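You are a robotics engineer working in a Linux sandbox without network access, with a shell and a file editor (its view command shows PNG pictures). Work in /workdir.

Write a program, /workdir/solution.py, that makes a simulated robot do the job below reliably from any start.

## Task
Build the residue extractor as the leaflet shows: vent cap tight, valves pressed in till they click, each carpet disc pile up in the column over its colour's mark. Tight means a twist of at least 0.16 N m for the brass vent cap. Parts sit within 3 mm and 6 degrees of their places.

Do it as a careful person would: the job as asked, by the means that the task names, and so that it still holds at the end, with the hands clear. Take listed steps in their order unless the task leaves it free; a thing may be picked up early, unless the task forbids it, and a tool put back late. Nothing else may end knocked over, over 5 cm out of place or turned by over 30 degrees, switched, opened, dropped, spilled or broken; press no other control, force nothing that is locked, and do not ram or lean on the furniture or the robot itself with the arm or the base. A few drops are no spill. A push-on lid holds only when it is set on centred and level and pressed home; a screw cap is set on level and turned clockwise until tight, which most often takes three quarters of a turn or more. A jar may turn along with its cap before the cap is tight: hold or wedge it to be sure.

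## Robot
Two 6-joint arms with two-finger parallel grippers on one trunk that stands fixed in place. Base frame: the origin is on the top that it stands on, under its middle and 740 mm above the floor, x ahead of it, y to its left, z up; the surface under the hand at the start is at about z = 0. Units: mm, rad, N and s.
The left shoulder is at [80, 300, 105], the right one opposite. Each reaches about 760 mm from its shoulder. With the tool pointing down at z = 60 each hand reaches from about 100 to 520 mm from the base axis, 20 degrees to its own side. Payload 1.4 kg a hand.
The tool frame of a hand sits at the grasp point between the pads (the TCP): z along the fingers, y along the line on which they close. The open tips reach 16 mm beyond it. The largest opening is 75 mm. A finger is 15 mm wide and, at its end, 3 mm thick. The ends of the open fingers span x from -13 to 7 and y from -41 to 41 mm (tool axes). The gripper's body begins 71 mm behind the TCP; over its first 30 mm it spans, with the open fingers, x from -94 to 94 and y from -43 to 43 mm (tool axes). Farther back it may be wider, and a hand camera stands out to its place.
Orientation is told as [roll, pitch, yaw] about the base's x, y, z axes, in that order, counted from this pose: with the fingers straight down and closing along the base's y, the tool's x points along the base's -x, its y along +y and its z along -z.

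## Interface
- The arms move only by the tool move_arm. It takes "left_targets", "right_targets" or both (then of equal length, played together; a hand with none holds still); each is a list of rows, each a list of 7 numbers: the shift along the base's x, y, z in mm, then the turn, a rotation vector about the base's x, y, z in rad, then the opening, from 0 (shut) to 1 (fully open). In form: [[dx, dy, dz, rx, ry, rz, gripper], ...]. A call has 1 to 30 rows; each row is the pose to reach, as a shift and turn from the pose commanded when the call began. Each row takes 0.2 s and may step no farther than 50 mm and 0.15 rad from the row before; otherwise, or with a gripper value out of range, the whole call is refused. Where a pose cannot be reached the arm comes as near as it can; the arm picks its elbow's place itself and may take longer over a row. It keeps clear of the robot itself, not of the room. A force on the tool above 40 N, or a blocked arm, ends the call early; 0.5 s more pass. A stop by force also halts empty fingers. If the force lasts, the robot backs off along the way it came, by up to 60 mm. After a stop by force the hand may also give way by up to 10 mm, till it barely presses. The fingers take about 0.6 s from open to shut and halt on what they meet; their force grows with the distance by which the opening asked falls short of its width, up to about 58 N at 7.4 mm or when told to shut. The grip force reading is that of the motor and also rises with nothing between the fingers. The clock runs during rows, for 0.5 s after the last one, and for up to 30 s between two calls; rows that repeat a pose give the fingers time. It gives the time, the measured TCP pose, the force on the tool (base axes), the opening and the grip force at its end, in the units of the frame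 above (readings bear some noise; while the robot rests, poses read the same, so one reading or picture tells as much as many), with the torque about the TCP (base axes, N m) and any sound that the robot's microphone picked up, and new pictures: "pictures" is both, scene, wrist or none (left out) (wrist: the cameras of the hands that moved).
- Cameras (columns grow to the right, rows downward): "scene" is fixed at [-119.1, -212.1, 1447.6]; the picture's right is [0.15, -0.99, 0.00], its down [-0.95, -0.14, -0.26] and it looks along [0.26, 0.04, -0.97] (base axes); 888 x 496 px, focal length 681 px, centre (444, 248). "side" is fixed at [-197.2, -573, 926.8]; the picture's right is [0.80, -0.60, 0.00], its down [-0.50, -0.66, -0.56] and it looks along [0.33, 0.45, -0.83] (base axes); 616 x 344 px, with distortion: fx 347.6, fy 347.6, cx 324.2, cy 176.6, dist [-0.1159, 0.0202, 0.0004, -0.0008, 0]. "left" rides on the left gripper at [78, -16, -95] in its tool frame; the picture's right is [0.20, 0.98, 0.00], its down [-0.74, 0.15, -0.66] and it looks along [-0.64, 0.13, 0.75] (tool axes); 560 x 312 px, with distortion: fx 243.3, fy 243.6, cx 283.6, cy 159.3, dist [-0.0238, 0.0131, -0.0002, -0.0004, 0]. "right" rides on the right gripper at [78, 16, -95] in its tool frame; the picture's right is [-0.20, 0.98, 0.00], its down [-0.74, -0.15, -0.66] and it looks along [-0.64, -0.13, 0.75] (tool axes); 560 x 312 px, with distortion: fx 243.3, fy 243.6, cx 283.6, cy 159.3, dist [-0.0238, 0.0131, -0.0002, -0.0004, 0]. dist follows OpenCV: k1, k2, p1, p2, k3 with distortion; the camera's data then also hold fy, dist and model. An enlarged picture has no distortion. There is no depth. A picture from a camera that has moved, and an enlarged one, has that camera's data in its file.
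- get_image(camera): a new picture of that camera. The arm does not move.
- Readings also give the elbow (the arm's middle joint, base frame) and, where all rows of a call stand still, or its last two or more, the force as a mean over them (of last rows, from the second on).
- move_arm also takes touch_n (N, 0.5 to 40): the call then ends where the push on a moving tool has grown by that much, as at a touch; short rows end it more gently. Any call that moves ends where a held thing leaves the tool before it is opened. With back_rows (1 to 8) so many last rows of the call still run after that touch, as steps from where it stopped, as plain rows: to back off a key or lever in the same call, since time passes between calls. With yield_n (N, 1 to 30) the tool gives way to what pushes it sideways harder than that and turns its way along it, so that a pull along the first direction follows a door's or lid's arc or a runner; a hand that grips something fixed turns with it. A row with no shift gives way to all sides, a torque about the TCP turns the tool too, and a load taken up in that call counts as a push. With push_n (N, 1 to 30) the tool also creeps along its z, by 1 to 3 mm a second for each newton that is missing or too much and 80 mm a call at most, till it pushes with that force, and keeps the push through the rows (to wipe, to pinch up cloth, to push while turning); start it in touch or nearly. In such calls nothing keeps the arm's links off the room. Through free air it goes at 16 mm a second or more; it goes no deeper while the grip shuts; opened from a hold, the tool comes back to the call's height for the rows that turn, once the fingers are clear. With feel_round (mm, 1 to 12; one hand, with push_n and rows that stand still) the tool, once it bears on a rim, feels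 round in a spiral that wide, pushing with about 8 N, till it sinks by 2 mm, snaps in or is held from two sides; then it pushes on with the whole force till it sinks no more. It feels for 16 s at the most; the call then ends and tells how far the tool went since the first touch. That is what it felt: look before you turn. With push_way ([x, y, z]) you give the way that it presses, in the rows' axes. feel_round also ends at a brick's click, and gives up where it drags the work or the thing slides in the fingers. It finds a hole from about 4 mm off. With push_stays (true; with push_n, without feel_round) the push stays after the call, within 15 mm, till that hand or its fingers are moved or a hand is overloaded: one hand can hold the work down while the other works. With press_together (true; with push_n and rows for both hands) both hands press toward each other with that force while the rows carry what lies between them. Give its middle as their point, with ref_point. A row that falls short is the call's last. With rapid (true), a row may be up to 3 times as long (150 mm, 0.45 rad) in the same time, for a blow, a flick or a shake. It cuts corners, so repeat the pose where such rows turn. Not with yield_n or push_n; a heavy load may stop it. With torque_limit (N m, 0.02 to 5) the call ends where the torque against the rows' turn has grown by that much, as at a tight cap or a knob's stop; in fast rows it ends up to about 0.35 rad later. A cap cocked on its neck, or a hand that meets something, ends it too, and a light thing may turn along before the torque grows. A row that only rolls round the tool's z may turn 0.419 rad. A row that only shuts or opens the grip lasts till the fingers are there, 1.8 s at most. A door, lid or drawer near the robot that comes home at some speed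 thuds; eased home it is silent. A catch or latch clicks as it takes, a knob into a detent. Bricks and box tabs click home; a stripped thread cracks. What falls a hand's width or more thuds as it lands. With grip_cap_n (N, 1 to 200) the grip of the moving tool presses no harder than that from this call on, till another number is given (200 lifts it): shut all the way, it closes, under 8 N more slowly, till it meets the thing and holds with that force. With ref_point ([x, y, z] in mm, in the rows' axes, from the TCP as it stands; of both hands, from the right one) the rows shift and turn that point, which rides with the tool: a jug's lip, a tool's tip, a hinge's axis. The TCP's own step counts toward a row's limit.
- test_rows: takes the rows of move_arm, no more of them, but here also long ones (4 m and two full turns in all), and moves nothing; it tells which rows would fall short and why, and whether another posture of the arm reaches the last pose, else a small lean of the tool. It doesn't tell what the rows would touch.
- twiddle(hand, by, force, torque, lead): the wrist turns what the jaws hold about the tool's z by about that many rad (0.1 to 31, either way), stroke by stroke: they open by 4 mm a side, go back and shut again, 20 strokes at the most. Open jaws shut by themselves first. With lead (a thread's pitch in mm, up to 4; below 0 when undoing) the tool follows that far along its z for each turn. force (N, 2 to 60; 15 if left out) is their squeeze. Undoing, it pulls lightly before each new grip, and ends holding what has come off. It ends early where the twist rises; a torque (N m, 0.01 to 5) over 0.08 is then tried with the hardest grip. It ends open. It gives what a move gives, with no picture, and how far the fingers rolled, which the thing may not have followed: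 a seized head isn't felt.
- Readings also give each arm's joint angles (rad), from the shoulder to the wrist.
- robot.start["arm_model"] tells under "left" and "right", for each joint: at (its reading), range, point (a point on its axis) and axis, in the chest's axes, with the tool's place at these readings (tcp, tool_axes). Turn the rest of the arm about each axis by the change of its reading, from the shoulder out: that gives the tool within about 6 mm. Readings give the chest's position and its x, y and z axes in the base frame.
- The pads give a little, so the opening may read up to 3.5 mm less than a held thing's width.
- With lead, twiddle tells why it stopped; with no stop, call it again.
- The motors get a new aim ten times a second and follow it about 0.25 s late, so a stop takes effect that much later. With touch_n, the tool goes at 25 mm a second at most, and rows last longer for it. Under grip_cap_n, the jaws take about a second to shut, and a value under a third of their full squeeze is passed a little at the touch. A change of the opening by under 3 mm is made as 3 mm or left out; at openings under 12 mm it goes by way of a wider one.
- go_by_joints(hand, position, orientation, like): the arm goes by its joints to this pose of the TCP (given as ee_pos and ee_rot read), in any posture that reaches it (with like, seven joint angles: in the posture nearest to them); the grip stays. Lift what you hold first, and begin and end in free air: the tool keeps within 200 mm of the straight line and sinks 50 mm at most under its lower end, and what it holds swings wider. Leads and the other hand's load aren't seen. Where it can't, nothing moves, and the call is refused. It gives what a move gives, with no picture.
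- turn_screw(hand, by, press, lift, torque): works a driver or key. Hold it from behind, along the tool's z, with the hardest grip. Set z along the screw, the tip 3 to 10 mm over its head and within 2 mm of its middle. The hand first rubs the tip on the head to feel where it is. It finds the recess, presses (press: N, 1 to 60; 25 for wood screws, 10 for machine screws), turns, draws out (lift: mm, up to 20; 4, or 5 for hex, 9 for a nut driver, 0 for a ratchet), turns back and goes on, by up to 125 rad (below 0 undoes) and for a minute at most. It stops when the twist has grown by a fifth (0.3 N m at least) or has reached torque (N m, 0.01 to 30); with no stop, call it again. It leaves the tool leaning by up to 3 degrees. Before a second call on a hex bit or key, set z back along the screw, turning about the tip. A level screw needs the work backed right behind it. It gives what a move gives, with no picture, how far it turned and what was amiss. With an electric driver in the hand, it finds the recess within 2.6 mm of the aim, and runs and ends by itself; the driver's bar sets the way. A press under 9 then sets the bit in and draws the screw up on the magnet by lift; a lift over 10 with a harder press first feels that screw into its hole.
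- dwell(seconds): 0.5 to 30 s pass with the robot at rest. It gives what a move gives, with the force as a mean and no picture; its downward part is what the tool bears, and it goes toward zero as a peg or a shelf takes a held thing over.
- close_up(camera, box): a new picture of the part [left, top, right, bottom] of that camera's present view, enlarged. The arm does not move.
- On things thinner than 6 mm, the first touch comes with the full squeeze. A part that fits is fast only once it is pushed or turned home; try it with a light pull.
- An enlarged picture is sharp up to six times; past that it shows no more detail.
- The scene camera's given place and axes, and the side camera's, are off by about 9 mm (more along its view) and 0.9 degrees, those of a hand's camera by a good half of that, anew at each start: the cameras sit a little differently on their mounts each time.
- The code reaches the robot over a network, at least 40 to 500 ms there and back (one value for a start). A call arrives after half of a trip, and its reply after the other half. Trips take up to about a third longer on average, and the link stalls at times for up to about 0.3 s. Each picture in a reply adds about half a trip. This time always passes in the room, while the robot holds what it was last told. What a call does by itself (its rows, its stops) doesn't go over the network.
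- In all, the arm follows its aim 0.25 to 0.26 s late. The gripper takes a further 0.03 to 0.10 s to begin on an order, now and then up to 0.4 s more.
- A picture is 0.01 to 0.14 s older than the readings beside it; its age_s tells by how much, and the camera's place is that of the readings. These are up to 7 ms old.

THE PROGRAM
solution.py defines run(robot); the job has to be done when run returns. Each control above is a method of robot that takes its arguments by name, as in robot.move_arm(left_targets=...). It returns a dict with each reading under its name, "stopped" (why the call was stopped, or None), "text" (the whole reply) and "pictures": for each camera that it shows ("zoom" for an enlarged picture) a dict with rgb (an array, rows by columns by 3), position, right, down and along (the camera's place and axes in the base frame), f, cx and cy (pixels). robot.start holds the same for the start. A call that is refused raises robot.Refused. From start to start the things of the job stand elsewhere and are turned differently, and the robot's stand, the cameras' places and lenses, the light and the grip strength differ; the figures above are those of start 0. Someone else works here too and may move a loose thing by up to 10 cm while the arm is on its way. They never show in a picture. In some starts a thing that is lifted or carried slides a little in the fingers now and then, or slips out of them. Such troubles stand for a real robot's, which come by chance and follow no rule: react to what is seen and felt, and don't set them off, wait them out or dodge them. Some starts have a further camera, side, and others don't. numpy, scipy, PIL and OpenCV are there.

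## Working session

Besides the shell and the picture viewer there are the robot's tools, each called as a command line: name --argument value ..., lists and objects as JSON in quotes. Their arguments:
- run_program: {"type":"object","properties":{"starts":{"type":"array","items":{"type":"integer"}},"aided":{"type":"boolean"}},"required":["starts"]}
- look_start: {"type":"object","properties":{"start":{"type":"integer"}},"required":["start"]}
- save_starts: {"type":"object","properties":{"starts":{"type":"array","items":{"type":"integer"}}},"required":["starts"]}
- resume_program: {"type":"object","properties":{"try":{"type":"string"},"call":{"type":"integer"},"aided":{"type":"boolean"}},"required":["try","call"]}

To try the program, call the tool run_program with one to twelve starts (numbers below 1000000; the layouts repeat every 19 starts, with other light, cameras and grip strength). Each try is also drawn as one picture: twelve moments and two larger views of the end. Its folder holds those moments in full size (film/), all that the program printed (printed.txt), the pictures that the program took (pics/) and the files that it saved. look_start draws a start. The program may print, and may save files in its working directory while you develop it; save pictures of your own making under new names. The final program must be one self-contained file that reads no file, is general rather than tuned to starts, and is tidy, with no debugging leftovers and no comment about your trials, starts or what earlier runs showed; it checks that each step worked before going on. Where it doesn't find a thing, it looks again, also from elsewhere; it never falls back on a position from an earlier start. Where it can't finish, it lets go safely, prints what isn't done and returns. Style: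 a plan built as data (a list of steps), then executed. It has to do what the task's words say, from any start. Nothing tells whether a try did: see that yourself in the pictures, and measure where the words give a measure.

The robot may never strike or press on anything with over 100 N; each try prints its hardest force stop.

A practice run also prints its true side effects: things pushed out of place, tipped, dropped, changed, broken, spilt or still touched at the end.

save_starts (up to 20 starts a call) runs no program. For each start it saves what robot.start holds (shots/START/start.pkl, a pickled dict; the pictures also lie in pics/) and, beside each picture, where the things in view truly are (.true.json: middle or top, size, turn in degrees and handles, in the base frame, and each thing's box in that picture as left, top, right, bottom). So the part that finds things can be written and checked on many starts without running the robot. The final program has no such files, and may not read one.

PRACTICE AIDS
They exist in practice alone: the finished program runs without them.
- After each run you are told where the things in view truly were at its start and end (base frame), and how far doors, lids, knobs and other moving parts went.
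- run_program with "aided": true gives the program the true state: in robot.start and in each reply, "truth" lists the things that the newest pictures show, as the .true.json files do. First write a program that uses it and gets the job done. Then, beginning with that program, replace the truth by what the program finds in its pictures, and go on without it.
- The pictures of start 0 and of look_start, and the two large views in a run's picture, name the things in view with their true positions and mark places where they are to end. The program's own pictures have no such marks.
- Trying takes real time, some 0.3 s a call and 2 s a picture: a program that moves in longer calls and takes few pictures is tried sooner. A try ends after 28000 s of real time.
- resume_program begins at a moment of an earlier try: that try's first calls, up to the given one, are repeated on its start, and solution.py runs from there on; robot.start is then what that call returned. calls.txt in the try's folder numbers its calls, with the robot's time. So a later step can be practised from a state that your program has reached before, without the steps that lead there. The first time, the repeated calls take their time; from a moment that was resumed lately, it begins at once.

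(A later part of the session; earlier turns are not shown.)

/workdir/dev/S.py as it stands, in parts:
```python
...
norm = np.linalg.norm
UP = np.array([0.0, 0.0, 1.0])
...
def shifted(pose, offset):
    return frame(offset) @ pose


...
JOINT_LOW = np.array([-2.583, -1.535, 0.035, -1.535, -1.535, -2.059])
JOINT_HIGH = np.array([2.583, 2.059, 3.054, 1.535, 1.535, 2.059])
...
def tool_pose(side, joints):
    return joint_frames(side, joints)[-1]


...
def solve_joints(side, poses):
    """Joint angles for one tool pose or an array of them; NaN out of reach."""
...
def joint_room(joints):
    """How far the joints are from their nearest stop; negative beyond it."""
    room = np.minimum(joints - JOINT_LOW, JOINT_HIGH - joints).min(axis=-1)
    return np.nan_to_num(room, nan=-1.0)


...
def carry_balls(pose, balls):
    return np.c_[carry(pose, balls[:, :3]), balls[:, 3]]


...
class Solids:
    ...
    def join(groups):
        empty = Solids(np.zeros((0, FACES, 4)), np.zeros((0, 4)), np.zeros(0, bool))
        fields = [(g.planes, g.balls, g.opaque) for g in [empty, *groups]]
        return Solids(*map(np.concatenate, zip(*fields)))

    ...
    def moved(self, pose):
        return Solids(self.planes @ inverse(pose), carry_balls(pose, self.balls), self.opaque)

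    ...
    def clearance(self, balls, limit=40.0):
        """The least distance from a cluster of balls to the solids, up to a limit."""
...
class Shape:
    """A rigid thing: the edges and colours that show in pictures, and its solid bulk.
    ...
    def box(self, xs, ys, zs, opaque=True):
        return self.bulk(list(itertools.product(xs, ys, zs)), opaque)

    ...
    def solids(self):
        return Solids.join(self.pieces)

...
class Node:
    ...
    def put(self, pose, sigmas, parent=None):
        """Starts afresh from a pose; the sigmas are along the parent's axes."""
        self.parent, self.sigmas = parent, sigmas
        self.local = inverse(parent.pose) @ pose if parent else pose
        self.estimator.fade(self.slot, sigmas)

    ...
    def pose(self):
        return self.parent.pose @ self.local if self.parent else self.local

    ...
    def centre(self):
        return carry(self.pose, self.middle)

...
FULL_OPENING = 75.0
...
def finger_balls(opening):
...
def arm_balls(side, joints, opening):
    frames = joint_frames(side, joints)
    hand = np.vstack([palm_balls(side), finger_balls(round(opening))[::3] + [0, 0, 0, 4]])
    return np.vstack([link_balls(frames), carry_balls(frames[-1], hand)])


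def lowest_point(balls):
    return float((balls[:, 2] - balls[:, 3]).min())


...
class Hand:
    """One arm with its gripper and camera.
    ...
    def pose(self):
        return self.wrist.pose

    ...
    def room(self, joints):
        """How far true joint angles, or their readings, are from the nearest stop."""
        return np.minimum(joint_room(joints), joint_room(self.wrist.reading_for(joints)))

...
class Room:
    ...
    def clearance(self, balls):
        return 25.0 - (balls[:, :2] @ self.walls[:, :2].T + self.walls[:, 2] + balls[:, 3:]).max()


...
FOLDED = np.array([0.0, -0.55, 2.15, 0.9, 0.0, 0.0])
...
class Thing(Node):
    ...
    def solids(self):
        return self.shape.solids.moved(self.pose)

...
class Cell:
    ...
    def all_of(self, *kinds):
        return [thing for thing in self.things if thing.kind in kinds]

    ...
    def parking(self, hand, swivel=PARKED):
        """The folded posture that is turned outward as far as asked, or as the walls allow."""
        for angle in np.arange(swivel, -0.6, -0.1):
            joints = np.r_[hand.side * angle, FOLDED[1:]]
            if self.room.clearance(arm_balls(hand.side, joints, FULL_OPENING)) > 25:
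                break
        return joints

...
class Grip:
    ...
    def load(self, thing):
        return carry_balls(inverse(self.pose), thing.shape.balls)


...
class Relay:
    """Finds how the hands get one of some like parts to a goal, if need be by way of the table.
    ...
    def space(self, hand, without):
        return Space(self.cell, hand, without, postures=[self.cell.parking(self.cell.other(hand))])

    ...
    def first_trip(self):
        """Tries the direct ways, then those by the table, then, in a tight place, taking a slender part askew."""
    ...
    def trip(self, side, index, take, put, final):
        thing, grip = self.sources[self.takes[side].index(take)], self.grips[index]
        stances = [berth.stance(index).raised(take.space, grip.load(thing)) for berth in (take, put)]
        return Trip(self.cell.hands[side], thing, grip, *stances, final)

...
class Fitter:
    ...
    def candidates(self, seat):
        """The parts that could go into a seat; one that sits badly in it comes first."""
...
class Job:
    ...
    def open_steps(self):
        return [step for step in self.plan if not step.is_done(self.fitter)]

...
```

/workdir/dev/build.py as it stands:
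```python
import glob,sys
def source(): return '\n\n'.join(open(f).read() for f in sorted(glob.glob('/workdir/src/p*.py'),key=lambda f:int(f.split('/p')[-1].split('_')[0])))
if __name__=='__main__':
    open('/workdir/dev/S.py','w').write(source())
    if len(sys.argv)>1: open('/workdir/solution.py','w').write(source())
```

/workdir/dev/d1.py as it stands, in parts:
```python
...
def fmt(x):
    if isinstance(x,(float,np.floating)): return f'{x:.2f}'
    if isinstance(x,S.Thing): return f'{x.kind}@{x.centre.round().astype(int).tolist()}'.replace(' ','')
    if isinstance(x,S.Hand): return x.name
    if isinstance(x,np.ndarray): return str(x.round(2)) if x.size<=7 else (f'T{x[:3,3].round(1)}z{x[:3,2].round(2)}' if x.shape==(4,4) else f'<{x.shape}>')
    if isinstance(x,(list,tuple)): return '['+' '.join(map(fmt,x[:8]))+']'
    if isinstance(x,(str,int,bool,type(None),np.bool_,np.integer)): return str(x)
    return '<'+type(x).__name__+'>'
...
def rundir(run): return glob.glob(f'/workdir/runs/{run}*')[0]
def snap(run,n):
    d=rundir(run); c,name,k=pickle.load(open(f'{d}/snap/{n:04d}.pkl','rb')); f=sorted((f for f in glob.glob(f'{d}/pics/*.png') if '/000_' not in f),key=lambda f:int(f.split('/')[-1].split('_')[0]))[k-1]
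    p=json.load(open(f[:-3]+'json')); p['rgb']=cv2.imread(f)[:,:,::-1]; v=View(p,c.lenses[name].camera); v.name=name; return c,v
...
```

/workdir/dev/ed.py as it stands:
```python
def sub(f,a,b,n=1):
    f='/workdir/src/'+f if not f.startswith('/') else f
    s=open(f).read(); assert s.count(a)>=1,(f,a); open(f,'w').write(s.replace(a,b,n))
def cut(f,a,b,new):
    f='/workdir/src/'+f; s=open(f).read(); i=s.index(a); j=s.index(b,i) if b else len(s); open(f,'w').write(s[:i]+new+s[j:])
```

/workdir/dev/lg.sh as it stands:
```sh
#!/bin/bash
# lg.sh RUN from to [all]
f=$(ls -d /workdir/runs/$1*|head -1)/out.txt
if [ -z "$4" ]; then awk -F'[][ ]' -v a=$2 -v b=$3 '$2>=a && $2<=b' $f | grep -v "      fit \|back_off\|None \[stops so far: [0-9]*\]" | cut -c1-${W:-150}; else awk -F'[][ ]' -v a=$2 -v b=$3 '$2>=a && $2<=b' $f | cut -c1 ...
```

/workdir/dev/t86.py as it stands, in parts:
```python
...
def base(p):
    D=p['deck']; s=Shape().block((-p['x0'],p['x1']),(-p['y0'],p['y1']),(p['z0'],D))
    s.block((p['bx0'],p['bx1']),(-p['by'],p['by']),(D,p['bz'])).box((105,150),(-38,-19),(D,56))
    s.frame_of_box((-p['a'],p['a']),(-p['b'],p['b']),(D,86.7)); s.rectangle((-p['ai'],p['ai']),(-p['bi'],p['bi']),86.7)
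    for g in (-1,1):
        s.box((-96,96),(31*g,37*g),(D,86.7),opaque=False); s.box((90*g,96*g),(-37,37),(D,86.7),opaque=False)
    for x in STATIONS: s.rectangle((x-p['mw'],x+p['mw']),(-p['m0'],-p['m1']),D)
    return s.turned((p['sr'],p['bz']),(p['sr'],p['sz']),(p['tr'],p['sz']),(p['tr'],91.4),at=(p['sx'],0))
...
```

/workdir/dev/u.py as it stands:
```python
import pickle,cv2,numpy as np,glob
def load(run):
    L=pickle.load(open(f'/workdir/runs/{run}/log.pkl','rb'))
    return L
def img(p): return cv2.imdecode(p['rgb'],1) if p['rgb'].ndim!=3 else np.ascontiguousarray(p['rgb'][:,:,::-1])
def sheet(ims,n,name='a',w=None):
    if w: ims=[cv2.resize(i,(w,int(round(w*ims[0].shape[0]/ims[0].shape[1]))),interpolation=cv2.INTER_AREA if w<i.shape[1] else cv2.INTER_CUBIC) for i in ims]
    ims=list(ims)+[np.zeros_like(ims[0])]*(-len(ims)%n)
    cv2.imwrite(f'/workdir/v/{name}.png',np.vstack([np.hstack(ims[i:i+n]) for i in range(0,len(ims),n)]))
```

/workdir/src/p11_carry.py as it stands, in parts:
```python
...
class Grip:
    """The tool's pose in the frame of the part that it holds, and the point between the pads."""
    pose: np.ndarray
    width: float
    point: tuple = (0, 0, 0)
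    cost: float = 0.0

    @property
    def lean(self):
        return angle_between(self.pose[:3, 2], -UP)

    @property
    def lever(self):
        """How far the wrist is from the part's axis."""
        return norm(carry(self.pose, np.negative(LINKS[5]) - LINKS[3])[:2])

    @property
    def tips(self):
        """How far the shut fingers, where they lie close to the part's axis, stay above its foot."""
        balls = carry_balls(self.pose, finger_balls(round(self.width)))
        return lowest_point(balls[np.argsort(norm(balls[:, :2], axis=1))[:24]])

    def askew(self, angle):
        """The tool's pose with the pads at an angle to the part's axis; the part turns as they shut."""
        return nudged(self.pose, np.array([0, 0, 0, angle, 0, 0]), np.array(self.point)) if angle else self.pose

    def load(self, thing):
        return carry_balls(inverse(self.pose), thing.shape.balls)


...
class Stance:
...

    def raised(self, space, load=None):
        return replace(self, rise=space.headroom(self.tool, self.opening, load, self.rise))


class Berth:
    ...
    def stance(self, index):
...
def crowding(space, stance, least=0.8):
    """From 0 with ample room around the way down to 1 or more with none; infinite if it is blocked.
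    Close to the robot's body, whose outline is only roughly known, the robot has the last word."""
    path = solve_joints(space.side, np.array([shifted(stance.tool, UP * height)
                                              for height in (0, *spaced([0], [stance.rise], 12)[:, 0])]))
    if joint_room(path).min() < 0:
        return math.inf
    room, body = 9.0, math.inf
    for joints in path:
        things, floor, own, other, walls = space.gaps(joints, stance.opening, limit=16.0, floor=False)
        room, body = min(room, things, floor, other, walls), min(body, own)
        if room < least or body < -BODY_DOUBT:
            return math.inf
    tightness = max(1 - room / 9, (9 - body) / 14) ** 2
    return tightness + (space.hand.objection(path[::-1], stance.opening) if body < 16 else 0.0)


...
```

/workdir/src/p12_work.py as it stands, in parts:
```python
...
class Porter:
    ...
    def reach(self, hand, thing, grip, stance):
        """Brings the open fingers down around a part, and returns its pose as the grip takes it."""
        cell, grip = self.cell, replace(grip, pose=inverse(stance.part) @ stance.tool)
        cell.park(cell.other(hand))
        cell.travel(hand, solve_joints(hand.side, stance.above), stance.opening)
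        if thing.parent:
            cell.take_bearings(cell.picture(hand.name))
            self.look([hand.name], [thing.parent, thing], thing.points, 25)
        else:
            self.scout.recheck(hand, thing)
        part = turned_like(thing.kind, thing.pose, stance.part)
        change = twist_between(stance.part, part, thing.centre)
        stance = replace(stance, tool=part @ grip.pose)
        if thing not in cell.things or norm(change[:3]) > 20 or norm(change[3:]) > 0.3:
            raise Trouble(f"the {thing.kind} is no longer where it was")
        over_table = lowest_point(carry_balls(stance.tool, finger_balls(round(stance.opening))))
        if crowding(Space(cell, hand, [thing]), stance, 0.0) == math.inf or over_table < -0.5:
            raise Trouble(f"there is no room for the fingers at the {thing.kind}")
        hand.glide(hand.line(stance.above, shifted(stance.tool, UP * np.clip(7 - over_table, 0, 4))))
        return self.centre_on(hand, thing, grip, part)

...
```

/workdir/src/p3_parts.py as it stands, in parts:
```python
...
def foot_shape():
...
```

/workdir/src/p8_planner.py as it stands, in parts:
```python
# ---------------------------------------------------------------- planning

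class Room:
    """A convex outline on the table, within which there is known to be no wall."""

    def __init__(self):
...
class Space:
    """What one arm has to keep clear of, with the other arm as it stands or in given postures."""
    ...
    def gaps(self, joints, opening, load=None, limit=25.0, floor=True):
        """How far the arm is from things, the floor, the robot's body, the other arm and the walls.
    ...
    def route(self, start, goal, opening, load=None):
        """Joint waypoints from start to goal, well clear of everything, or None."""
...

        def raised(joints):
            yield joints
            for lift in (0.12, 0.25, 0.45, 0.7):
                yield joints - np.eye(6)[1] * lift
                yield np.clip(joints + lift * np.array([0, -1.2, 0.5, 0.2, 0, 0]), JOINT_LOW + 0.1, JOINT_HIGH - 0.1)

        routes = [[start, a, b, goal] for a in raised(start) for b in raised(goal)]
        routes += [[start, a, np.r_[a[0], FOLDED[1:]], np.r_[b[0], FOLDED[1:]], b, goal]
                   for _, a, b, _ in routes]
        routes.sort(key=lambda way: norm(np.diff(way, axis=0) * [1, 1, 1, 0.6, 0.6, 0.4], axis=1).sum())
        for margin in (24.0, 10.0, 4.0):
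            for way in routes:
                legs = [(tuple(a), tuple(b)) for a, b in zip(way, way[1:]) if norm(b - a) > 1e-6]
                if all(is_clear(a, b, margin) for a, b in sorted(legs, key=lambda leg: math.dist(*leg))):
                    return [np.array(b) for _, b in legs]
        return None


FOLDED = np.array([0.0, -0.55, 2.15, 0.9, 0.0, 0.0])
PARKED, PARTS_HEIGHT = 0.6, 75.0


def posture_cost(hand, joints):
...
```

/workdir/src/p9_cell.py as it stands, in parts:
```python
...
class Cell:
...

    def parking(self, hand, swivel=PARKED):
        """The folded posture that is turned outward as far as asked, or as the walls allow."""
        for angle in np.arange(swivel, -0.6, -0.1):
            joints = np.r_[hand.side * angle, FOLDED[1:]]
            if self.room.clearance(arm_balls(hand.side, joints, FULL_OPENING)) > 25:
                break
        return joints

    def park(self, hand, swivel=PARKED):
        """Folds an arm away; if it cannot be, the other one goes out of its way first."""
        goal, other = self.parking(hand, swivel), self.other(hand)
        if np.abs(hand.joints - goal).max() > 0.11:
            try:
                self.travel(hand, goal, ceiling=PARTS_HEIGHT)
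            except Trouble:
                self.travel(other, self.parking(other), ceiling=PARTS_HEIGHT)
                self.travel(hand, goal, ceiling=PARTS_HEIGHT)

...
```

```bash
cd /workdir/dev; cat /workdir/src/p3_parts.py | sed -n 1,127p; cat > t140.py <<'E'
from d1 import *
import glob
for run in sorted(glob.glob('/workdir/runs/03[02]_*')):
    cps=sorted(glob.glob(run+'/cp/*.pkl'))
    if not cps: continue
    J=pickle.load(open(cps[0],'rb')); c=J.cell; b=c.all_of('base')[0]
    s=int(run.split('start')[1])
    tower=Shape().box((-100,100),(-25,25),(0,205)).solids.moved(b.pose)
    out=[]
    for h in c.hands:
        q=c.parking(h)
        out.append(f'{h.name} sw {q[0]:.1f} gap '+' '.join(f'{tower.clearance(arm_balls(h.side,np.r_[h.side*a,FOLDED[1:]],75),200):.0f}/{c.room.clearance(arm_balls(h.side,np.r_[h.side*a,FOLDED[1:]],75)):.0f}' for a in (abs(q[0]),0.8,1.0,1.2)))
    print('L',s%19,b.centre.round(),round(math.degrees(math.atan2(b.pose[1,0],b.pose[0,0]))),out)
E
python t140.py
```

```text
# ------------------------------------------------------------------- parts
# A part's frame lies in the middle of its underside, z up as it is installed.

STATIONS, PITCH = (-60, -20, 20, 60), 40
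SLAB, DECK = 7.9, 16.2
TANK_RIM = 88.0
STUB = (140.0, 0.0, 92.7)
RACK_FLOOR, RACK_RIM = 3.7, 25.7
LID_LIP, LID_PLATE, LID_RIDGE, PORT_TOP = 7.9, 13.9, 28.2, 41.0
VALVE_SPIGOT, VALVE_TOP = 11.0, 34.0
CUP_FLOOR, CUP_RIM = 58.1, 67.0

TINTS = {"blue": (0.58, 0.66, 1), "yellow": (1, 0.81, 0.38), "red": (1, 0.48, 0.46), "green": (0.75, 1, 0.71),
         "teal": (0.4, 0.98, 1), "tan": (1, 0.86, 0.65), "orange": (1, 0.46, 0.2), "grey": (1, 1, 1)}
PILES = ("blue", "yellow", "red", "green")
NEUTRAL = ("white", "grey", "dark")


def base_shape():
    shape = Shape().block((-104, 165), (-67.5, 43.3), (0, DECK))
    shape.block((96.2, 158), (-19.4, 19.4), (DECK, 50.5)).box((105, 150), (-38, -19), (DECK, 57.3))
    shape.frame_of_box((-96, 96), (-37, 37), (DECK, TANK_RIM))
    shape.rectangle((-90, 90), (-31, 31), TANK_RIM)
    for sign in (-1, 1):
        shape.box((-96, 96), (31 * sign, 37 * sign), (DECK, TANK_RIM))
        shape.box((90 * sign, 96 * sign), (-37, 37), (DECK, TANK_RIM))
    for x in STATIONS:
        shape.rectangle((x - 13.1, x + 13.1), (-62.1, -43.9), DECK)
        shape.flat_patch(tuple(TINTS) + NEUTRAL, (x - 9, x + 9), (-59, -48), DECK)
    shape.flat_patch(("dark", "grey"), (85, 160), (-64, -46), DECK)
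    return shape.turned((6.6, 50.5), (6.6, 81.3), (3.8, 81.3), (3.8, STUB[2]), at=STUB[:2])


def rack_shape():
    shape = Shape().block((-88.9, 88.9), (-29.8, 29.8), (0, RACK_FLOOR))
    shape.block((-2.8, 2.8), (-13.4, 13.4), (RACK_FLOOR, 62))
    for x in STATIONS:
        shape.turned((14.7, RACK_FLOOR), (14.7, RACK_RIM), at=(x, 0))
        shape.rings((14.7, RACK_FLOOR), (14.3, RACK_RIM), (11.4, RACK_RIM), at=(x, 0))
    return shape.flat_patch(("orange", "red"), (-82, 82), (-24, 24), RACK_FLOOR)


def lid_shape():
    shape = Shape().block((-95.9, 95.9), (-36.9, 36.9), (LID_LIP, LID_PLATE))
    shape.block((-83.4, 83.4), (-13.8, 13.8), (LID_PLATE, LID_RIDGE))
    shape.box((-89, 89), (-30, 30), (0, LID_LIP)).rectangle((-89, 89), (-30, 30), 0)
    for x in STATIONS:
        shape.turned((7.8, LID_RIDGE), (7.8, PORT_TOP), at=(x, 0))
        shape.rings((7.8, LID_RIDGE), (7.7, PORT_TOP - 0.3), (5.3, PORT_TOP), at=(x, 0))
    return shape.flat_patch(("white",), (-90, 90), (-31, 31), LID_PLATE)


def valve_shape():
    shape = Shape().turned((3.9, 1.5), (3.9, VALVE_SPIGOT), (9.4, VALVE_SPIGOT), (9.5, VALVE_TOP))
    shape.round_patch(("teal",), (9.5, 15), (9.5, 22), (9.5, 29))
    shape.round_patch(("teal",), (7, VALVE_TOP), facing=1).round_patch(("teal",), (7, VALVE_SPIGOT), facing=-1)
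    return shape.rings((2.6, 0), (9.4, VALVE_SPIGOT), (9.6, 19), (9.5, VALVE_TOP), (4.9, VALVE_TOP))


def column_shape():
    shape = Shape().turned((3.4, 1), (3.4, 13), (9.5, 19), (9.5, 47.4), (14.4, 54.6), (14.4, CUP_RIM))
    shape.round_patch(("tan",), (9.5, 26), (9.5, 33)).round_patch(NEUTRAL, (14.4, 59), (14.4, 63))
    shape.round_patch(("white", "grey"), (12.8, CUP_RIM), facing=1)
    return shape.rings((3, 0), (9.5, 21.3), (9.5, 37.5), (14.4, CUP_FLOOR), (14.4, CUP_RIM), (11.2, CUP_RIM))


def vial_shape():
    shape = Shape().turned((11, 0), (11, 36.4), opaque=False).turned((11, 36.4), (11, 47.5))
    shape.turned((11, 47.5), (11, 56), opaque=False)
    shape.round_patch(NEUTRAL, (11, 12), (11, 24), (11, 42)).round_patch(NEUTRAL, (4, 56), (8, 56), facing=1)
    return shape.rings((11, 0), (11, 36.4), (11, 47.5), (11, 56))


def disc_shape():
    shape = Shape(0.65).turned((10.5, 0), (10.5, 3), (9.7, 3), (9.7, 12)).box((-6, 6), (-6, 6), (12, 13), opaque=False)
    shape.round_patch(PILES, (3, 12), (6.5, 12), facing=1)
    shape.round_patch(PILES + ("tan", "dark"), (9.7, 6), (9.7, 9.5))
    shape.round_patch(("tan",), (3, 0), (7, 0), facing=-1)
    return shape.rings((9.7, 3)).rim(10.5, 0, -1).rim(10.5, 3, 1).rim(9.4, 12, 1)


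def cap_shape():
    shape = Shape().turned((13.7, 0), (13.6, 16.6))
    brass = ("yellow", "tan", "orange")
    shape.round_patch(brass, (6, 16.6), (11, 16.6), facing=1).round_patch(brass, (13.7, 4), (13.7, 10))
    shape.round_patch(brass, (9, 0), (12, 0), facing=-1)
    return shape.rings((13.7, 0), (13.7, 12.9), (13.5, 16.6), (10.5, 0), (5, 0))


def plate_shape():
    shape = Shape().block((-102.6, 102.6), (-50.2, 50.2), (0, SLAB))
    for at in itertools.product((-81, -27, 27, 81), (-28.2, 28.2)):
        shape.turned((8.8, SLAB), (8.8, 20.9), at=at).rings((8.8, 20.9), (4.4, 20.9), at=at)
    return shape.flat_patch(("dark",), (-95, 95), (-12, 12), SLAB)


def strip_shape():
    shape = Shape().block((-102.6, 102.6), (-22.4, 22.4), (0, SLAB))
    for x in (-81, -27, 27, 81):
        shape.turned((7.9, SLAB), (7.9, 16.5), at=(x, 0)).rings((7.9, 16.5), at=(x, 0))
    return shape.flat_patch(("dark", "grey"), (-96, 96), (-17, 17), SLAB)


def leaflet_shape():
    """A board that leans back from its lower edge, with all that may be behind it."""
    board, shape = turn(1, -np.pi / 3), Shape()
    for corners in ([(300, 214), (0, 214), (0, -214), (300, -214)], [(96, 203), (96, -203)], [(7, 0), (272, 0)],
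                    [(184, 203), (184, -203)], [(11, -17), (11, -184), (80, -184), (80, -17), (11, -17)]):
        shape.line(*carry(board, [(v, u, 0) for v, u in corners]))
    shape.flat_patch(("white", "grey", "tan"), (15, 85), (150, 195), 0, board)
    shape.flat_patch(("dark",), (14, 34), (-178, -150), 0, board)
    return shape.bulk([(x, y, z) for x, z in ((1, 0), (153, 264), (165, 264), (165, 0)) for y in (-215, 215)])


def foot_shape():
    shape = Shape().box((-35, 35), (-100, 100), (0, 2)).line((35, -92, 1), (35, 92, 1))
    for sign in (-1, 1):
        shape.line((-28, 100 * sign, 1), (27, 100 * sign, 1))
    for at in itertools.product((-20, 20), (-90, -50, 50, 90)):
        shape.rings((2.8, 2), at=at)
    return shape


SHAPES = {"base": base_shape(), "rack": rack_shape(), "lid": lid_shape(), "valve": valve_shape(),
          "column": column_shape(), "vial": vial_shape(), "disc": disc_shape(), "cap": cap_shape(),
          "plate": plate_shape(), "strip": strip_shape(), "leaflet": leaflet_shape(),
          "foot": foot_shape()}
L 0 [ 275. -142.   44.] -91 ['left sw 0.6 gap 200/127 200/142 200/161 200/183', 'right sw -0.6 gap 146/93 158/110 159/130 158/153']
L 3 [ 273. -146.   45.] -91 ['left sw 0.6 gap 200/124 200/139 200/92 200/49', 'right sw -0.6 gap 143/91 154/108 158/128 156/151']
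L 4 [ 271. -343.   44.] -90 ['left sw 0.6 gap 200/127 200/117 200/71 200/33', 'right sw -0.6 gap -22/95 5/114 45/135 91/157']
L 7 [276. -37.  44.] -90 ['left sw 0.6 gap 200/127 200/142 200/161 200/181', 'right sw -0.6 gap 200/92 200/109 200/129 200/152']
L 10 [ 271. -240.   44.] -91 ['left sw 0.6 gap 200/127 200/134 200/100 200/74', 'right sw -0.6 gap 59/96 93/114 117/135 138/158']
L 12 [279. -90.  44.] -90 ['left sw 0.6 gap 200/127 200/142 200/161 200/183', 'right sw -0.6 gap 188/92 198/110 197/130 193/152']
L 13 [276. -92.  44.] -90 ['left sw 0.6 gap 200/115 200/130 200/148 200/169', 'right sw -0.6 gap 183/90 194/107 194/127 188/149']
L 14 [ 283. -340.   44.] -90 ['left sw 0.6 gap 200/50 200/21 200/-13 200/-41', 'right sw -0.6 gap -18/107 10/125 56/146 102/169']
L 15 [ 279. -140.   44.] -90 ['left sw 0.6 gap 200/127 200/142 200/161 200/183', 'right sw -0.6 gap 152/93 162/110 166/130 164/153']
L 16 [ 284. -237.   45.] -90 ['left sw 0.6 gap 200/90 200/66 200/53 200/51', 'right sw -0.6 gap 63/95 101/112 128/133 149/156']
L 17 [ 435. -256.   44.] -45 ['left sw 0.2 gap 200/27 200/-48 200/-64 200/-69', 'right sw -0.6 gap 170/127 200/142 200/144 200/108']
L 18 [ 276. -143.   44.] -91 ['left sw 0.6 gap 200/127 200/142 200/161 200/183', 'right sw -0.6 gap 147/107 158/124 160/144 159/166']
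L 1 [278. -88.  45.] -90 ['left sw 0.6 gap 200/127 200/142 200/161 200/183', 'right sw -0.6 gap 188/92 198/110 198/130 191/152']
L 2 [ 275. -342.   45.] -90 ['left sw 0.5 gap 200/30 200/-24 200/-48 200/-62', 'right sw -0.6 gap -21/106 5/124 49/145 95/167']
L 3 [ 276. -146.   45.] -91 ['left sw 0.6 gap 200/127 200/142 200/161 200/181', 'right sw -0.6 gap 144/93 156/110 159/130 158/153']
L 4 [ 270. -344.   44.] -90 ['left sw 0.6 gap 200/66 200/33 200/10 200/-4', 'right sw -0.6 gap -23/101 4/119 43/140 89/163']
L 5 [278. -41.  45.] -90 ['left sw 0.6 gap 200/127 200/142 200/161 200/181', 'right sw -0.6 gap 200/92 200/109 200/129 200/140']
L 6 [284. -95.  45.] -91 ['left sw 0.6 gap 200/127 200/142 200/161 200/183', 'right sw -0.6 gap 185/92 197/110 198/130 194/152']
L 8 [ 275. -139.   44.] -90 ['left sw 0.6 gap 200/127 200/140 200/134 200/138', 'right sw -0.6 gap 149/93 159/110 161/130 160/153']
L 10 [ 271. -240.   44.] -90 ['left sw 0.6 gap 200/127 200/135 200/111 200/97', 'right sw -0.6 gap 59/102 93/119 117/139 138/162']
L 11 [ 272. -342.   44.] -90 ['left sw 0.6 gap 200/127 200/142 200/161 200/183', 'right sw -0.6 gap -22/107 5/125 46/146 91/169']
L 14 [ 282. -340.   44.] -90 ['left sw 0.6 gap 200/59 200/37 200/16 200/-0', 'right sw -0.6 gap -19/106 10/124 55/145 101/168']
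L 16 [ 283. -238.   44.] -90 ['left sw 0.6 gap 200/127 200/111 200/106 200/100', 'right sw -0.6 gap 62/95 100/112 127/133 148/156']
L 17 [ 434. -257.   44.] -45 ['left sw 0.6 gap 200/60 200/53 200/56 200/40', 'right sw -0.6 gap 168/127 200/142 200/132 200/96']
```

```bash
cd /workdir/dev; cat > e90.py <<'E'
from ed import sub, cut
# parking clear of the finished extractor
sub('p3_parts.py','''          "foot": foot_shape()}''','''          "foot": foot_shape()}
TOWER = Shape().box((-100, 100), (-25, 25), (0, 205)).solids''')
cut('p9_cell.py','    def parking(self, hand, swivel=PARKED):','        """Folds an arm away;','''    def parking(self, hand, swivel=None):
        """The folded posture that is turned outward as far as asked, or else till it is well clear
        of the extractor as that will stand; in either case no farther than the walls allow."""
        def balls(angle):
            return arm_balls(hand.side, folded(hand.side * angle), FULL_OPENING)

        if swivel is None:
            towers = [TOWER.moved(base.pose) for base in self.all_of("base")]
            swivel = next((angle for angle in np.arange(PARKED, 1.35, 0.1)
                           if all(tower.clearance(balls(angle), 99) > 55 for tower in towers)), PARKED)
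        return folded(hand.side * next((angle for angle in np.arange(swivel, -0.6, -0.1)
                                        if self.room.clearance(balls(angle)) > 25), -0.5))

    def park(self, hand, swivel=None):
''')
sub('p8_planner.py','''        routes += [[start, a, np.r_[a[0], FOLDED[1:]], np.r_[b[0], FOLDED[1:]], b, goal]
                   for _, a, b, _ in routes]
''','''        routes += [[start, a, *map(folded, swivels), b, goal] for _, a, b, _ in routes
                   for swivels in ((a[0], b[0]), (self.side * PARKED, b[0]), (a[0], self.side * PARKED))]
''')
sub('p8_planner.py','''FOLDED = np.array([0.0, -0.55, 2.15, 0.9, 0.0, 0.0])
PARKED, PARTS_HEIGHT = 0.6, 75.0

''','''def folded(swivel):
    return np.array([swivel, -0.55, 2.15, 0.9, 0.0, 0.0])

''')
sub('p8_planner.py','''# ---------------------------------------------------------------- planning
''','''# ---------------------------------------------------------------- planning

PARKED, PARTS_HEIGHT = 0.6, 75.0

''')
E
python e90.py; grep -n "FOLDED" ../src/*; python build.py; cat > t141.py <<'E'
from d1 import *
import sys,collections
S.Hand.objection=lambda h,p,o:0.
J=pickle.load(open(f'{rundir("032_start289")}/cp/1710.pkl','rb')); c=J.cell; F=J.fitter
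st=J.open_steps()[0]; t=F.candidates(st.seat)[0]
bb=S.Relay.blocked_berth; N=[0]
def blocked(self,trip,take,put):
    t0=time.process_time(); r=bb(self,trip,take,put); print('blocked?','take' if r is take else 'put' if r is put else None,trip.hand.name,round(math.degrees(trip.grip.lean)),fmt(trip.put.part),trip.take.cost,trip.put.cost,time.process_time()-t0)
    h=trip.hand; q0,q1=(solve_joints(h.side,s.above) for s in (trip.take,trip.put)); load=trip.grip.load(trip.thing)
    print('   ',q0,q1,take.space.gaps(q0,trip.grip.width,load),take.space.gaps(q1,trip.grip.width,load),trip.take.rise,[take.space.route(q0,folded(s),trip.grip.width,load) is not None for s in (q0[0],-.6,0)],[take.space.route(folded(s),q1,trip.grip.width,load) is not None for s in (q1[0],-.6,0)])
    return r
S.Relay.blocked_berth=blocked
R=Relay(c,[t],partial(F.berth_at,st.seat)); tr=R.first_trip(); print(tr is not None)
E
python t141.py
```

```text
blocked? put right 24 T[100. -60.   0.]z[0. 0. 1.] 0.6697790963247819 0.05519271703118943 1.9865591450000002
    [-0.97  0.05  2.25  1.27 -0.03  0.07] [ 1.14  0.39  1.82  1.29 -0.24  0.57] [18.59 25.    2.61 25.   25.  ] [25. 25. 25. 25. 25.] 30.0 [True, True, False] [True, True, False]
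blocked? put right 24 T[ 140. -120.    0.]z[0. 0. 1.] 0.6697790963247819 0.05275303719861683 1.9113153240000003
    [-0.97  0.05  2.25  1.27 -0.03  0.07] [ 1.3   0.32  1.92  1.31  0.11 -0.24] [18.59 25.    2.61 25.   25.  ] [25. 25. 25. 25. 25.] 30.0 [True, True, False] [True, False, False]
blocked? put right 24 T[ 280. -160.    0.]z[0. 0. 1.] 0.6697790963247819 0.2008750556229031 1.316214712999999
    [-0.97  0.05  2.25  1.27 -0.03  0.07] [ 0.4   0.52  1.62  1.39 -0.16  0.37] [18.59 25.    2.61 25.   25.  ] [16.11 25.   25.   25.   25.  ] 30.0 [True, True, False] [True, True, False]
blocked? put right 24 T[ 360. -160.    0.]z[0. 0. 1.] 0.6697790963247819 0.10508804718630821 1.1722037090000015
    [-0.97  0.05  2.25  1.27 -0.03  0.07] [ 0.16  0.57  1.54  1.29 -0.34  0.9 ] [18.59 25.    2.61 25.   25.  ] [25. 25. 25. 25. 25.] 30.0 [True, True, False] [False, True, False]
blocked? put right 24 T[100.  60.   0.]z[0. 0. 1.] 0.6697790963247819 0.11416164005485979 1.9846388760000018
    [-0.97  0.05  2.25  1.27 -0.03  0.07] [ 1.17  0.57  1.53  1.22 -0.38  1.14] [18.59 25.    2.61 25.   25.  ] [25. 25. 25. 25. 25.] 30.0 [True, True, False] [True, True, False]
blocked? put right 24 T[180.  80.   0.]z[0. 0. 1.] 0.6697790963247819 0.13048399796369634 1.9188842719999997
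    [-0.97  0.05  2.25  1.27 -0.03  0.07] [ 0.99  0.67  1.37  1.25 -0.4   1.23] [18.59 25.    2.61 25.   25.  ] [25. 25. 25. 25. 25.] 30.0 [True, True, False] [True, True, False]
blocked? put right 24 T[260.  80.   0.]z[0. 0. 1.] 0.6697790963247819 0.18303310750165344 1.9903718650000002
    [-0.97  0.05  2.25  1.27 -0.03  0.07] [ 1.35  0.63  1.42  1.11  0.42 -1.52] [18.59 25.    2.61 25.   25.  ] [25. 25. 25. 25. 25.] 30.0 [True, True, False] [True, True, False]
blocked? put right 24 T[140. 140.   0.]z[0. 0. 1.] 0.6697790963247819 0.16938581936201605 1.8078971429999982
    [-0.97  0.05  2.25  1.27 -0.03  0.07] [ 1.14  0.79  1.15  1.27 -0.41  1.39] [18.59 25.    2.61 25.   25.  ] [25. 25. 25. 25. 25.] 30.0 [True, True, False] [True, True, False]
blocked? put right 24 T[220. 140.   0.]z[0. 0. 1.] 0.6697790963247819 0.18073886819037352 1.4949065650000009
    [-0.97  0.05  2.25  1.27 -0.03  0.07] [ 0.98  0.82  1.1   1.25 -0.42  1.5 ] [18.59 25.    2.61 25.   25.  ] [25. 25. 25. 25. 25.] 30.0 [True, True, False] [True, True, False]
blocked? put right 24 T[100. -60.   0.]z[0. 0. 1.] 0.6429276716002478 0.06537363516861043 1.9419534019999958
    [-0.97  0.04  2.25  1.28 -0.03  0.07] [ 1.14  0.38  1.81  1.3  -0.24  0.57] [20.71 25.    2.6  25.   25.  ] [25. 25. 25. 25. 25.] 30.0 [True, True, False] [True, True, False]
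blocked? put right 24 T[ 140. -120.    0.]z[0. 0. 1.] 0.6429276716002478 0.11290279781535151 1.7451938009999992
    [-0.97  0.04  2.25  1.28 -0.03  0.07] [ 1.57  0.1   2.08  1.27  0.29 -0.74] [20.71 25.    2.6  25.   25.  ] [12.52 25.   25.   25.   25.  ] 30.0 [True, True, False] [True, False, False]
False
```

```bash
cd /workdir/dev; python - <<'E'
from d1 import *
for q in ([0,-.55,2.15,.9,0,0],[0,-.55,1.75,1.45,0,0],[0,-.55,1.65,1.2,0,0],[0,-.7,1.75,1.2,0,0],[0,-.55,1.55,1.3,0,0]):
    T=tool_pose(-1,np.array(q,float)); b=arm_balls(-1,np.array(q,float),75); print(q,T[:3,3],T[:3,2],lowest_point(b[6:]),(b[:,0]-b[:,3]).min(),(b[:,0]+b[:,3]).max())
print(JOINT_LOW,JOINT_HIGH)
E
```

```text
[0, -0.55, 2.15, 0.9, 0, 0] [ 297.22 -300.    164.04] [ 0.6  0.  -0.8] 144.01830853868196 -99.39952652593206 345.6978269818182
[0, -0.55, 1.75, 1.45, 0, 0] [ 223.26 -300.    242.15] [ 0.47  0.   -0.88] 221.69684565012872 -99.39952652593206 284.36725888783724
[0, -0.55, 1.65, 1.2, 0, 0] [ 283.02 -300.    301.75] [ 0.75  0.   -0.67] 282.81501141050114 -99.39952652593206 313.5533723242468
[0, -0.7, 1.75, 1.2, 0, 0] [ 251.92 -300.    295.68] [ 0.78  0.   -0.63] 276.16789822434674 -131.90503553643356 277.8509343389459
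[0, -0.55, 1.55, 1.3, 0, 0] [ 265.63 -300.    320.01] [ 0.75  0.   -0.67] 301.0738440837165 -103.16343724554554 296.165589320576
[-2.58 -1.53  0.04 -1.53 -1.53 -2.06] [2.58 2.06 3.05 1.53 1.53 2.06]
```

```bash
cd /workdir/dev; cat > e91.py <<'E'
from ed import sub, cut
sub('p8_planner.py','''        routes += [[start, a, *map(folded, swivels), b, goal] for _, a, b, _ in routes
                   for swivels in ((a[0], b[0]), (self.side * PARKED, b[0]), (a[0], self.side * PARKED))]
''','''        routes += [[start, a, folded(a[0], lift), folded(b[0], lift), b, goal]
                   for _, a, b, _ in routes for lift in (0.0, 0.6)]
''')
sub('p8_planner.py','''def folded(swivel):
    return np.array([swivel, -0.55, 2.15, 0.9, 0.0, 0.0])
''','''def folded(swivel, lift=0.0):
    return np.array([swivel, -0.55, 2.15 - lift, 0.9 + lift * 2 / 3, 0.0, 0.0])
''')
# finger floor
sub('p11_carry.py','''    def raised(self, space, load=None):''','''    @property
    def over_table(self):
        return lowest_point(carry_balls(self.tool, finger_balls(round(self.opening))))

    def raised(self, space, load=None):''')
sub('p11_carry.py','''    if joint_room(path).min() < 0:
        return math.inf
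    room, body''','''    if joint_room(path).min() < 0 or stance.over_table < 2 * least - 0.9:
        return math.inf
    room, body''')
sub('p12_work.py','''        over_table = lowest_point(carry_balls(stance.tool, finger_balls(round(stance.opening))))
        if crowding(Space(cell, hand, [thing]), stance, 0.0) == math.inf or over_table < -0.5:''','''        if crowding(Space(cell, hand, [thing]), stance, 0.0) == math.inf:''')
sub('p12_work.py','np.clip(7 - over_table, 0, 4)','np.clip(7 - stance.over_table, 0, 4)')
E
python e91.py; python build.py; python t141.py; W=170 ./lg.sh 032_start301 0 9999 | grep -n -B12 -A6 "TROUBLE" | cut -c1-170 | head -120
```

```text
blocked? None right 24 T[100. -60.   0.]z[0. 0. 1.] 0.6697790963247819 0.05519271703118943 0.6157660439999999
    [-0.97  0.05  2.25  1.27 -0.03  0.07] [ 1.14  0.39  1.82  1.29 -0.24  0.57] [18.59 25.    2.61 25.   25.  ] [25. 25. 25. 25. 25.] 30.0 [True, True, False] [True, True, False]
True
632-[1238 1990s]     placing disc aside 3.41 lean 0.61 depth -1.70 seen [disc column]
633-[1239 1993s]     dip 18.94 got 15.27 in 1
634-[1241 1993s]       NOFIT left valve m 0.56/0.64 n 13 sur 0 4.3px [ 0.3  0.1 -0.2 -0.  -0.  -0. ]
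635-[1241 1993s]     placing disc aside 1.85 lean 1.04 depth 0.48 seen [disc column]
636-[1241 1993s]   enter right [right left] <Seat> -> False
637-[1245 1997s]       NOFIT left valve m 0.54/0.70 n 16 sur 0 4.3px [ 0.2  0.1 -0.1  0.   0.  -0. ]
638-[1245 1997s]     placing disc aside 4.07 lean 0.87 depth -3.73 seen [disc column]
639-[1248 2012s]   face left <(12, 3)> <function> [[ 1.12 -0.08  1.78  1.5   0.69 -1.72] [ 1.12 -0.07  1.78  1.49  0.7  -1.72] [ 1.02 -0.23  1.86  1.35  0.5  -1.91]] -> T
640-[1250 2012s]       group 4 m 0.72 n 275 sur 3 [ 4.5  1.6 -0.2  0.1 -0.1  0.2]
641-[1250 2012s]   watchers [right left] [-0.17  0.9   0.4 ]
642-[1252 2012s]       NOFIT left valve m 0.45/0.65 n 20 sur 3 3.3px [ 1.1 -0.1  0.4  0.   0.  -0.1]
643-[1252 2012s]     placing disc aside 3.68 lean 0.69 depth -3.87 seen [disc column]
644:[1252 2012s]   TROUBLE the disc would not go in
645-[1252 2012s] ===== put the blue disc into its column cpu 235.68
646-[1252 2012s]   recover 0
647-[1255 2018s]   set_aside right
648-[1298 2028s]   set_down right <Stance>
649-[1301 2050s]       NOFIT right foot m 0.35/0.44 n 20 sur 1 0.7px [-0.   1.2  2.4  0.3 -0.   0. ]
650-[1305 2057s]   confirm right disc@[80,121,10] 0.48
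--
690-[1465 2246s]     placing disc aside 1.75 lean 0.56 depth -2.58 seen [disc column]
691-[1466 2249s]     steer [0.2 0.6 0.4] [-0.3 -0.6 -0. ] -> [-0.   0.2  0.1] in 1
692-[1468 2249s]     placing disc aside 1.40 lean 0.81 depth -2.80 seen [disc column]
693-[1469 2253s]     dip 30.09 got 26.06 in 1
694-[1471 2253s]     placing disc aside 1.63 lean 1.52 depth 4.28 seen [disc column]
695-[1471 2253s]   enter right [right left] <Seat> -> True
696-[1475 2258s]     placing disc aside 0.10 lean 1.10 depth 9.15 seen [disc column]
697-[1475 2258s]   verify <Seat> disc@[298,-186,192] [right left] -> True
698-[1475 2258s] ===== put the red disc into its column cpu 255.76
699-[1547 2258s]   PICK right disc@[121,-379,6] final lean 32 h 10 cost 3.36 3.58
700-[1552 2312s]   recheck right disc@[121,-379,6]
701-[1553 2312s]   confirm right disc@[121,-379,6] 0.48
702:[1555 2312s]   TROUBLE there is no room for the fingers at the disc
703-[1555 2312s] ===== put the red disc into its column cpu 268.49
704-[1555 2312s]   recover 0
705-[1557 2316s]   doubt [ 127.38 -383.58   51.  ] 40
706-[1559 2322s]   complete
707-[1559 2322s]   visit [ 121.22 -378.71    6.29] [[ -6.23  25.23 174.46]]
708-[1559 2322s]   face right <(5, 3)> <function> -> False
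709-[1562 2334s]   face left <(5, 3)> <function> -> True
710-[1562 2334s]   inspect left
711-[1563 2334s]       group 2 m 0.77 n 103 sur 2 [ 0.4 -2.5  5.5 -0.6 -0.1  0. ]
712-[1563 2334s]   confirm left disc@[121,-379,6]
713-[1668 2334s]   PICK right disc@[121,-379,6] to T[ 140. -120.    0.]z[0. 0. 1.] lean 32 h 7 cost 5.61 0.33
714-[1675 2402s]   recheck right disc@[121,-379,6]
715-[1676 2402s]   confirm right disc@[121,-379,6] 0.48
716:[1678 2402s]   TROUBLE there is no room for the fingers at the disc
717-[1678 2402s] ===== put the red disc into its column cpu 281.78
718-[1678 2402s]   recover 0
719-[1680 2406s]   doubt [ 132.14 -385.89   47.04] 40
720-[1682 2411s]   complete
721-[1682 2411s]   visit [ 121.19 -378.87    6.36] [[ -4.41  26.21 169.47]]
722-[1682 2411s]   face right <(5, 3)> <function> -> False
```

```bash
cd /workdir/dev; W=150 ./lg.sh 032_start301 1120 1240 | grep -v NOFIT | cut -c1-150 | head -70;  W=150 ./lg.sh 032_start301 1680 1900 | grep "PICK\|TROUB\|====" | cut -c1-150; cat > t142.py <<'E'
from d1 import *
for n in (1553,1676):
    c,v=snap('032_start301',n)[:2]
    h=c.hands[1]; t=min(c.all_of('disc'),key=lambda t:norm(t.centre-[121,-379,6]))
    print(t.pose[:3,3],h.pose[:3,3],h.joints,Space(c,h,[t]).gaps(h.joints,h.opening),Space(c,h,[t]).gaps(solve_joints(-1,shifted(h.pose,-UP*28)),h.opening))
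L=pickle.load(open(rundir('032_start301')+'/log.pkl','rb'))
for n in (1546,1547,1554,1555,1677,1678): print(n,L[n-1][0],L[n-1][2]['text'][:400])
E
python t142.py
```

```text
[1122 1845s]   face left <(12, 3)> <function> [[ 1.1  -0.15  1.84  1.42  0.66 -1.75] [ 1.07 -0.16  1.79  1.44  0.61 -1.78] [ 1.02 -0.23  1.86  1.35  0
[1124 1845s]   watchers [right left] [0.1  0.64 0.76]
[1126 1845s]     placing disc aside 1.08 lean 3.93 depth -12.96 seen [disc column]
[1133 1857s]     steer [-1.7 -2.3 -9.9] [-2.5 -2.6  0.1] -> [-0.1  0.5 -0.9] in 7
[1135 1857s]     placing disc aside 1.53 lean 2.93 depth -3.67 seen [disc column]
[1139 1865s]     steer [ 0.1 -1.  -0.7] [ 0.3  2.5 -0. ] -> [-0.   0.   0.4] in 4
[1141 1865s]     placing disc aside 1.89 lean 1.33 depth 0.96 seen [disc column]
[1148 1877s]     steer [-0.9 -0.7  4. ] [-0.3 -1.3  0. ] -> [ 0.1 -0.1 -0.1] in 7
[1150 1877s]     placing disc aside 2.18 lean 1.86 depth -3.92 seen [disc column]
[1154 1884s]     steer [-0.5 -0.3 -0.9] [-0.7 -1.7  0. ] -> [ 0.1  0.2 -0.4] in 4
[1156 1884s]     placing disc aside 2.10 lean 0.64 depth -4.47 seen [disc column]
[1157 1887s]     steer [-0.3 -0.4 -1.5] [ 0.  -0.4  0. ] -> [ 0.2  0.2 -0.7] in 1
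[1159 1887s]     placing disc aside 3.35 lean 1.98 depth -3.91 seen [disc column]
[1160 1889s]     steer [-0.1  0.9 -1. ] [-1.3 -0.2  0. ] -> [-0.2  0.2 -0.6] in 1
[1162 1889s]     placing disc aside 2.28 lean 1.84 depth -3.61 seen [disc column]
[1163 1893s]     dip 36.02 got 32.85 in 1
[1165 1893s]     placing disc aside 1.14 lean 1.18 depth 1.29 seen [disc column]
[1165 1893s]   enter right [right left] <Seat> -> False
[1169 1898s]     placing disc aside 1.79 lean 0.89 depth -2.74 seen [disc column]
[1171 1902s]   face left <(12, 3)> <function> [[ 1.1  -0.16  1.84  1.43  0.66 -1.83] [ 1.09 -0.17  1.84  1.42  0.65 -1.85] [ 1.02 -0.23  1.86  1.35  0
[1173 1902s]   watchers [right left] [0.11 0.65 0.75]
[1175 1902s]     placing disc aside 2.04 lean 1.80 depth -2.87 seen [disc column]
[1178 1910s]     steer [-2.6 -1.4  0.2] [ 0.1 -2.   0. ] -> [ 0.3 -0.2 -0.1] in 3
[1180 1910s]     placing disc aside 3.68 lean 2.55 depth -3.59 seen [disc column]
[1182 1914s]     steer [ 0.1  1.1 -0.7] [-1.8  0.1  0.1] -> [ 0.1  0.  -0.6] in 2
[1184 1914s]     placing disc aside 2.31 lean 2.37 depth -3.67 seen [disc column]
[1185 1916s]     steer [ 0.3 -0.5 -0.8] [-1.7 -0.3  0.1] -> [-0.3 -0.4  1.1] in 1
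[1187 1916s]     placing disc aside 2.38 lean 1.64 depth -1.45 seen [disc column]
[1190 1924s]     dip 26.41 got 24.90 in 3
[1192 1924s]     placing disc aside 0.69 lean 1.59 depth 0.31 seen [valve disc column]
[1192 1924s]   enter right [right left] <Seat> -> False
[1196 1928s]     placing disc aside 2.12 lean 1.21 depth -6.06 seen [disc column]
[1199 1942s]   face left <(12, 3)> <function> [[ 1.11 -0.14  1.84  1.44  0.68 -1.8 ] [ 1.11 -0.15  1.84  1.43  0.7  -1.8 ] [ 1.02 -0.23  1.86  1.35  0
[1201 1942s]       group 5 m 0.64 n 282 sur 5 [ 5.5  2.4 -1.3  0.1  0.1  0.4]
[1201 1942s]   watchers [right left] [-0.17  0.9   0.4 ]
[1203 1942s]     placing disc aside 2.18 lean 0.86 depth -5.85 seen [disc column]
[1206 1949s]     steer [-0.1 -0.7 -2.8] [-0.2 -0.3  0. ] -> [ 0.   0.2 -1. ] in 3
[1208 1949s]     placing disc aside 3.08 lean 1.58 depth -4.78 seen [disc column]
[1210 1953s]     steer [-0.2  0.4 -1.8] [-0.7  0.4  0. ] -> [ 0.1 -0.6  0.8] in 2
[1212 1953s]     placing disc aside 2.60 lean 1.65 depth -2.40 seen [disc column]
[1213 1957s]     dip 19.61 got 15.38 in 1
[1215 1957s]     placing disc aside 2.64 lean 3.59 depth -5.65 seen [disc column]
[1215 1957s]   enter right [right left] <Seat> -> False
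[1219 1961s]     placing disc aside 4.06 lean 3.78 depth -11.94 seen [disc column]
[1222 1975s]   face left <(12, 3)> <function> [[ 1.1  -0.08  1.78  1.49  0.66 -1.75] [ 1.11 -0.11  1.81  1.47  0.71 -1.74] [ 1.02 -0.23  1.86  1.35  0
[1224 1975s]   watchers [right left] [0.11 0.66 0.75]
[1226 1975s]     placing disc aside 2.88 lean 1.79 depth -5.43 seen [disc column]
[1228 1981s]     steer [-3.4 -2.  -2.3] [ 0.2  1.4 -0. ] -> [ 0.3  0.6 -0.6] in 2
[1230 1981s]     placing disc aside 3.74 lean 0.68 depth -3.82 seen [disc column]
[1233 1987s]     steer [-0.1 -0.1 -1. ] [ 0.  -0.3  0. ] -> [-0.1  0.1 -0.3] in 3
[1235 1987s]     placing disc aside 4.30 lean 1.46 depth -1.94 seen [disc column]
[1236 1990s]     steer [-0.1  0.5  0.9] [-0.6  0.3  0. ] -> [-0.4  0.1  0.7] in 1
[1238 1990s]     placing disc aside 3.41 lean 0.61 depth -1.70 seen [disc column]
[1239 1993s]     dip 18.94 got 15.27 in 1
[1796 2423s]   PICK right disc@[121,-379,6] to T[ 140. -120.    0.]z[0. 0. 1.] lean 32 h 7 cost 8.24 0.33
[1828 2530s] ===== put the red disc into its column cpu 296.54
[1864 2530s]   PICK right disc@[141,-119,6] final lean 24 h 10 cost 0.05 1.94
[1894 2590s] ===== put the green disc into its column cpu 300.45
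[1894 2590s]   PICK right disc@[163,-580,6] final lean 24 h 10 cost 0.00 1.99
[ 121.33 -378.79    0.27] [ 126.53 -382.86   51.14] [-0.69  0.11  2.26  1.31  0.09 -0.15] [19.97 25.    4.94 25.   25.  ] [11.69  6.57 -1.52 25.   25.  ]
[ 121.19 -378.92    0.34] [ 131.73 -385.25   47.33] [-0.69  0.1   2.26  1.28  0.08 -0.14] [18.72 25.    5.09 25.   25.  ] [12.45  2.58 -1.12 25.   25.  ]
1546 test_rows right hand would fall short: row 5, 6, 7, 8, 9, 10, 11, 12, 13, 14, 15, 16, 17, 18, 19 (row 5: the arm would meet the other arm; short by 4.0 mm and 0.035 rad; another posture of the arm reaches the last pose)
1547 test_rows right hand would fall short: row 5, 6, 7, 8, 9, 10, 11, 12, 13, 14, 15, 16, 17, 18, 19 (row 5: the arm would meet the other arm; short by 4.0 mm and 0.035 rad; another posture of the arm reaches the last pose)
1554 close_up 4.68 times; it has an f, cx and cy of its own
1555 test_rows right hand would fall short: row 13, 14, 15, 17, 18 (row 13: the arm would meet the robot's body; short by 7.0 mm and 0.0 rad; another posture of the arm reaches the last pose)
1677 close_up 4.52 times; it has an f, cx and cy of its own
1678 test_rows right hand would fall short: row 13, 17, 18 (row 13: the arm would meet the robot's body; short by 7.0 mm and 0.0 rad; another posture of the arm reaches the last pose)
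```

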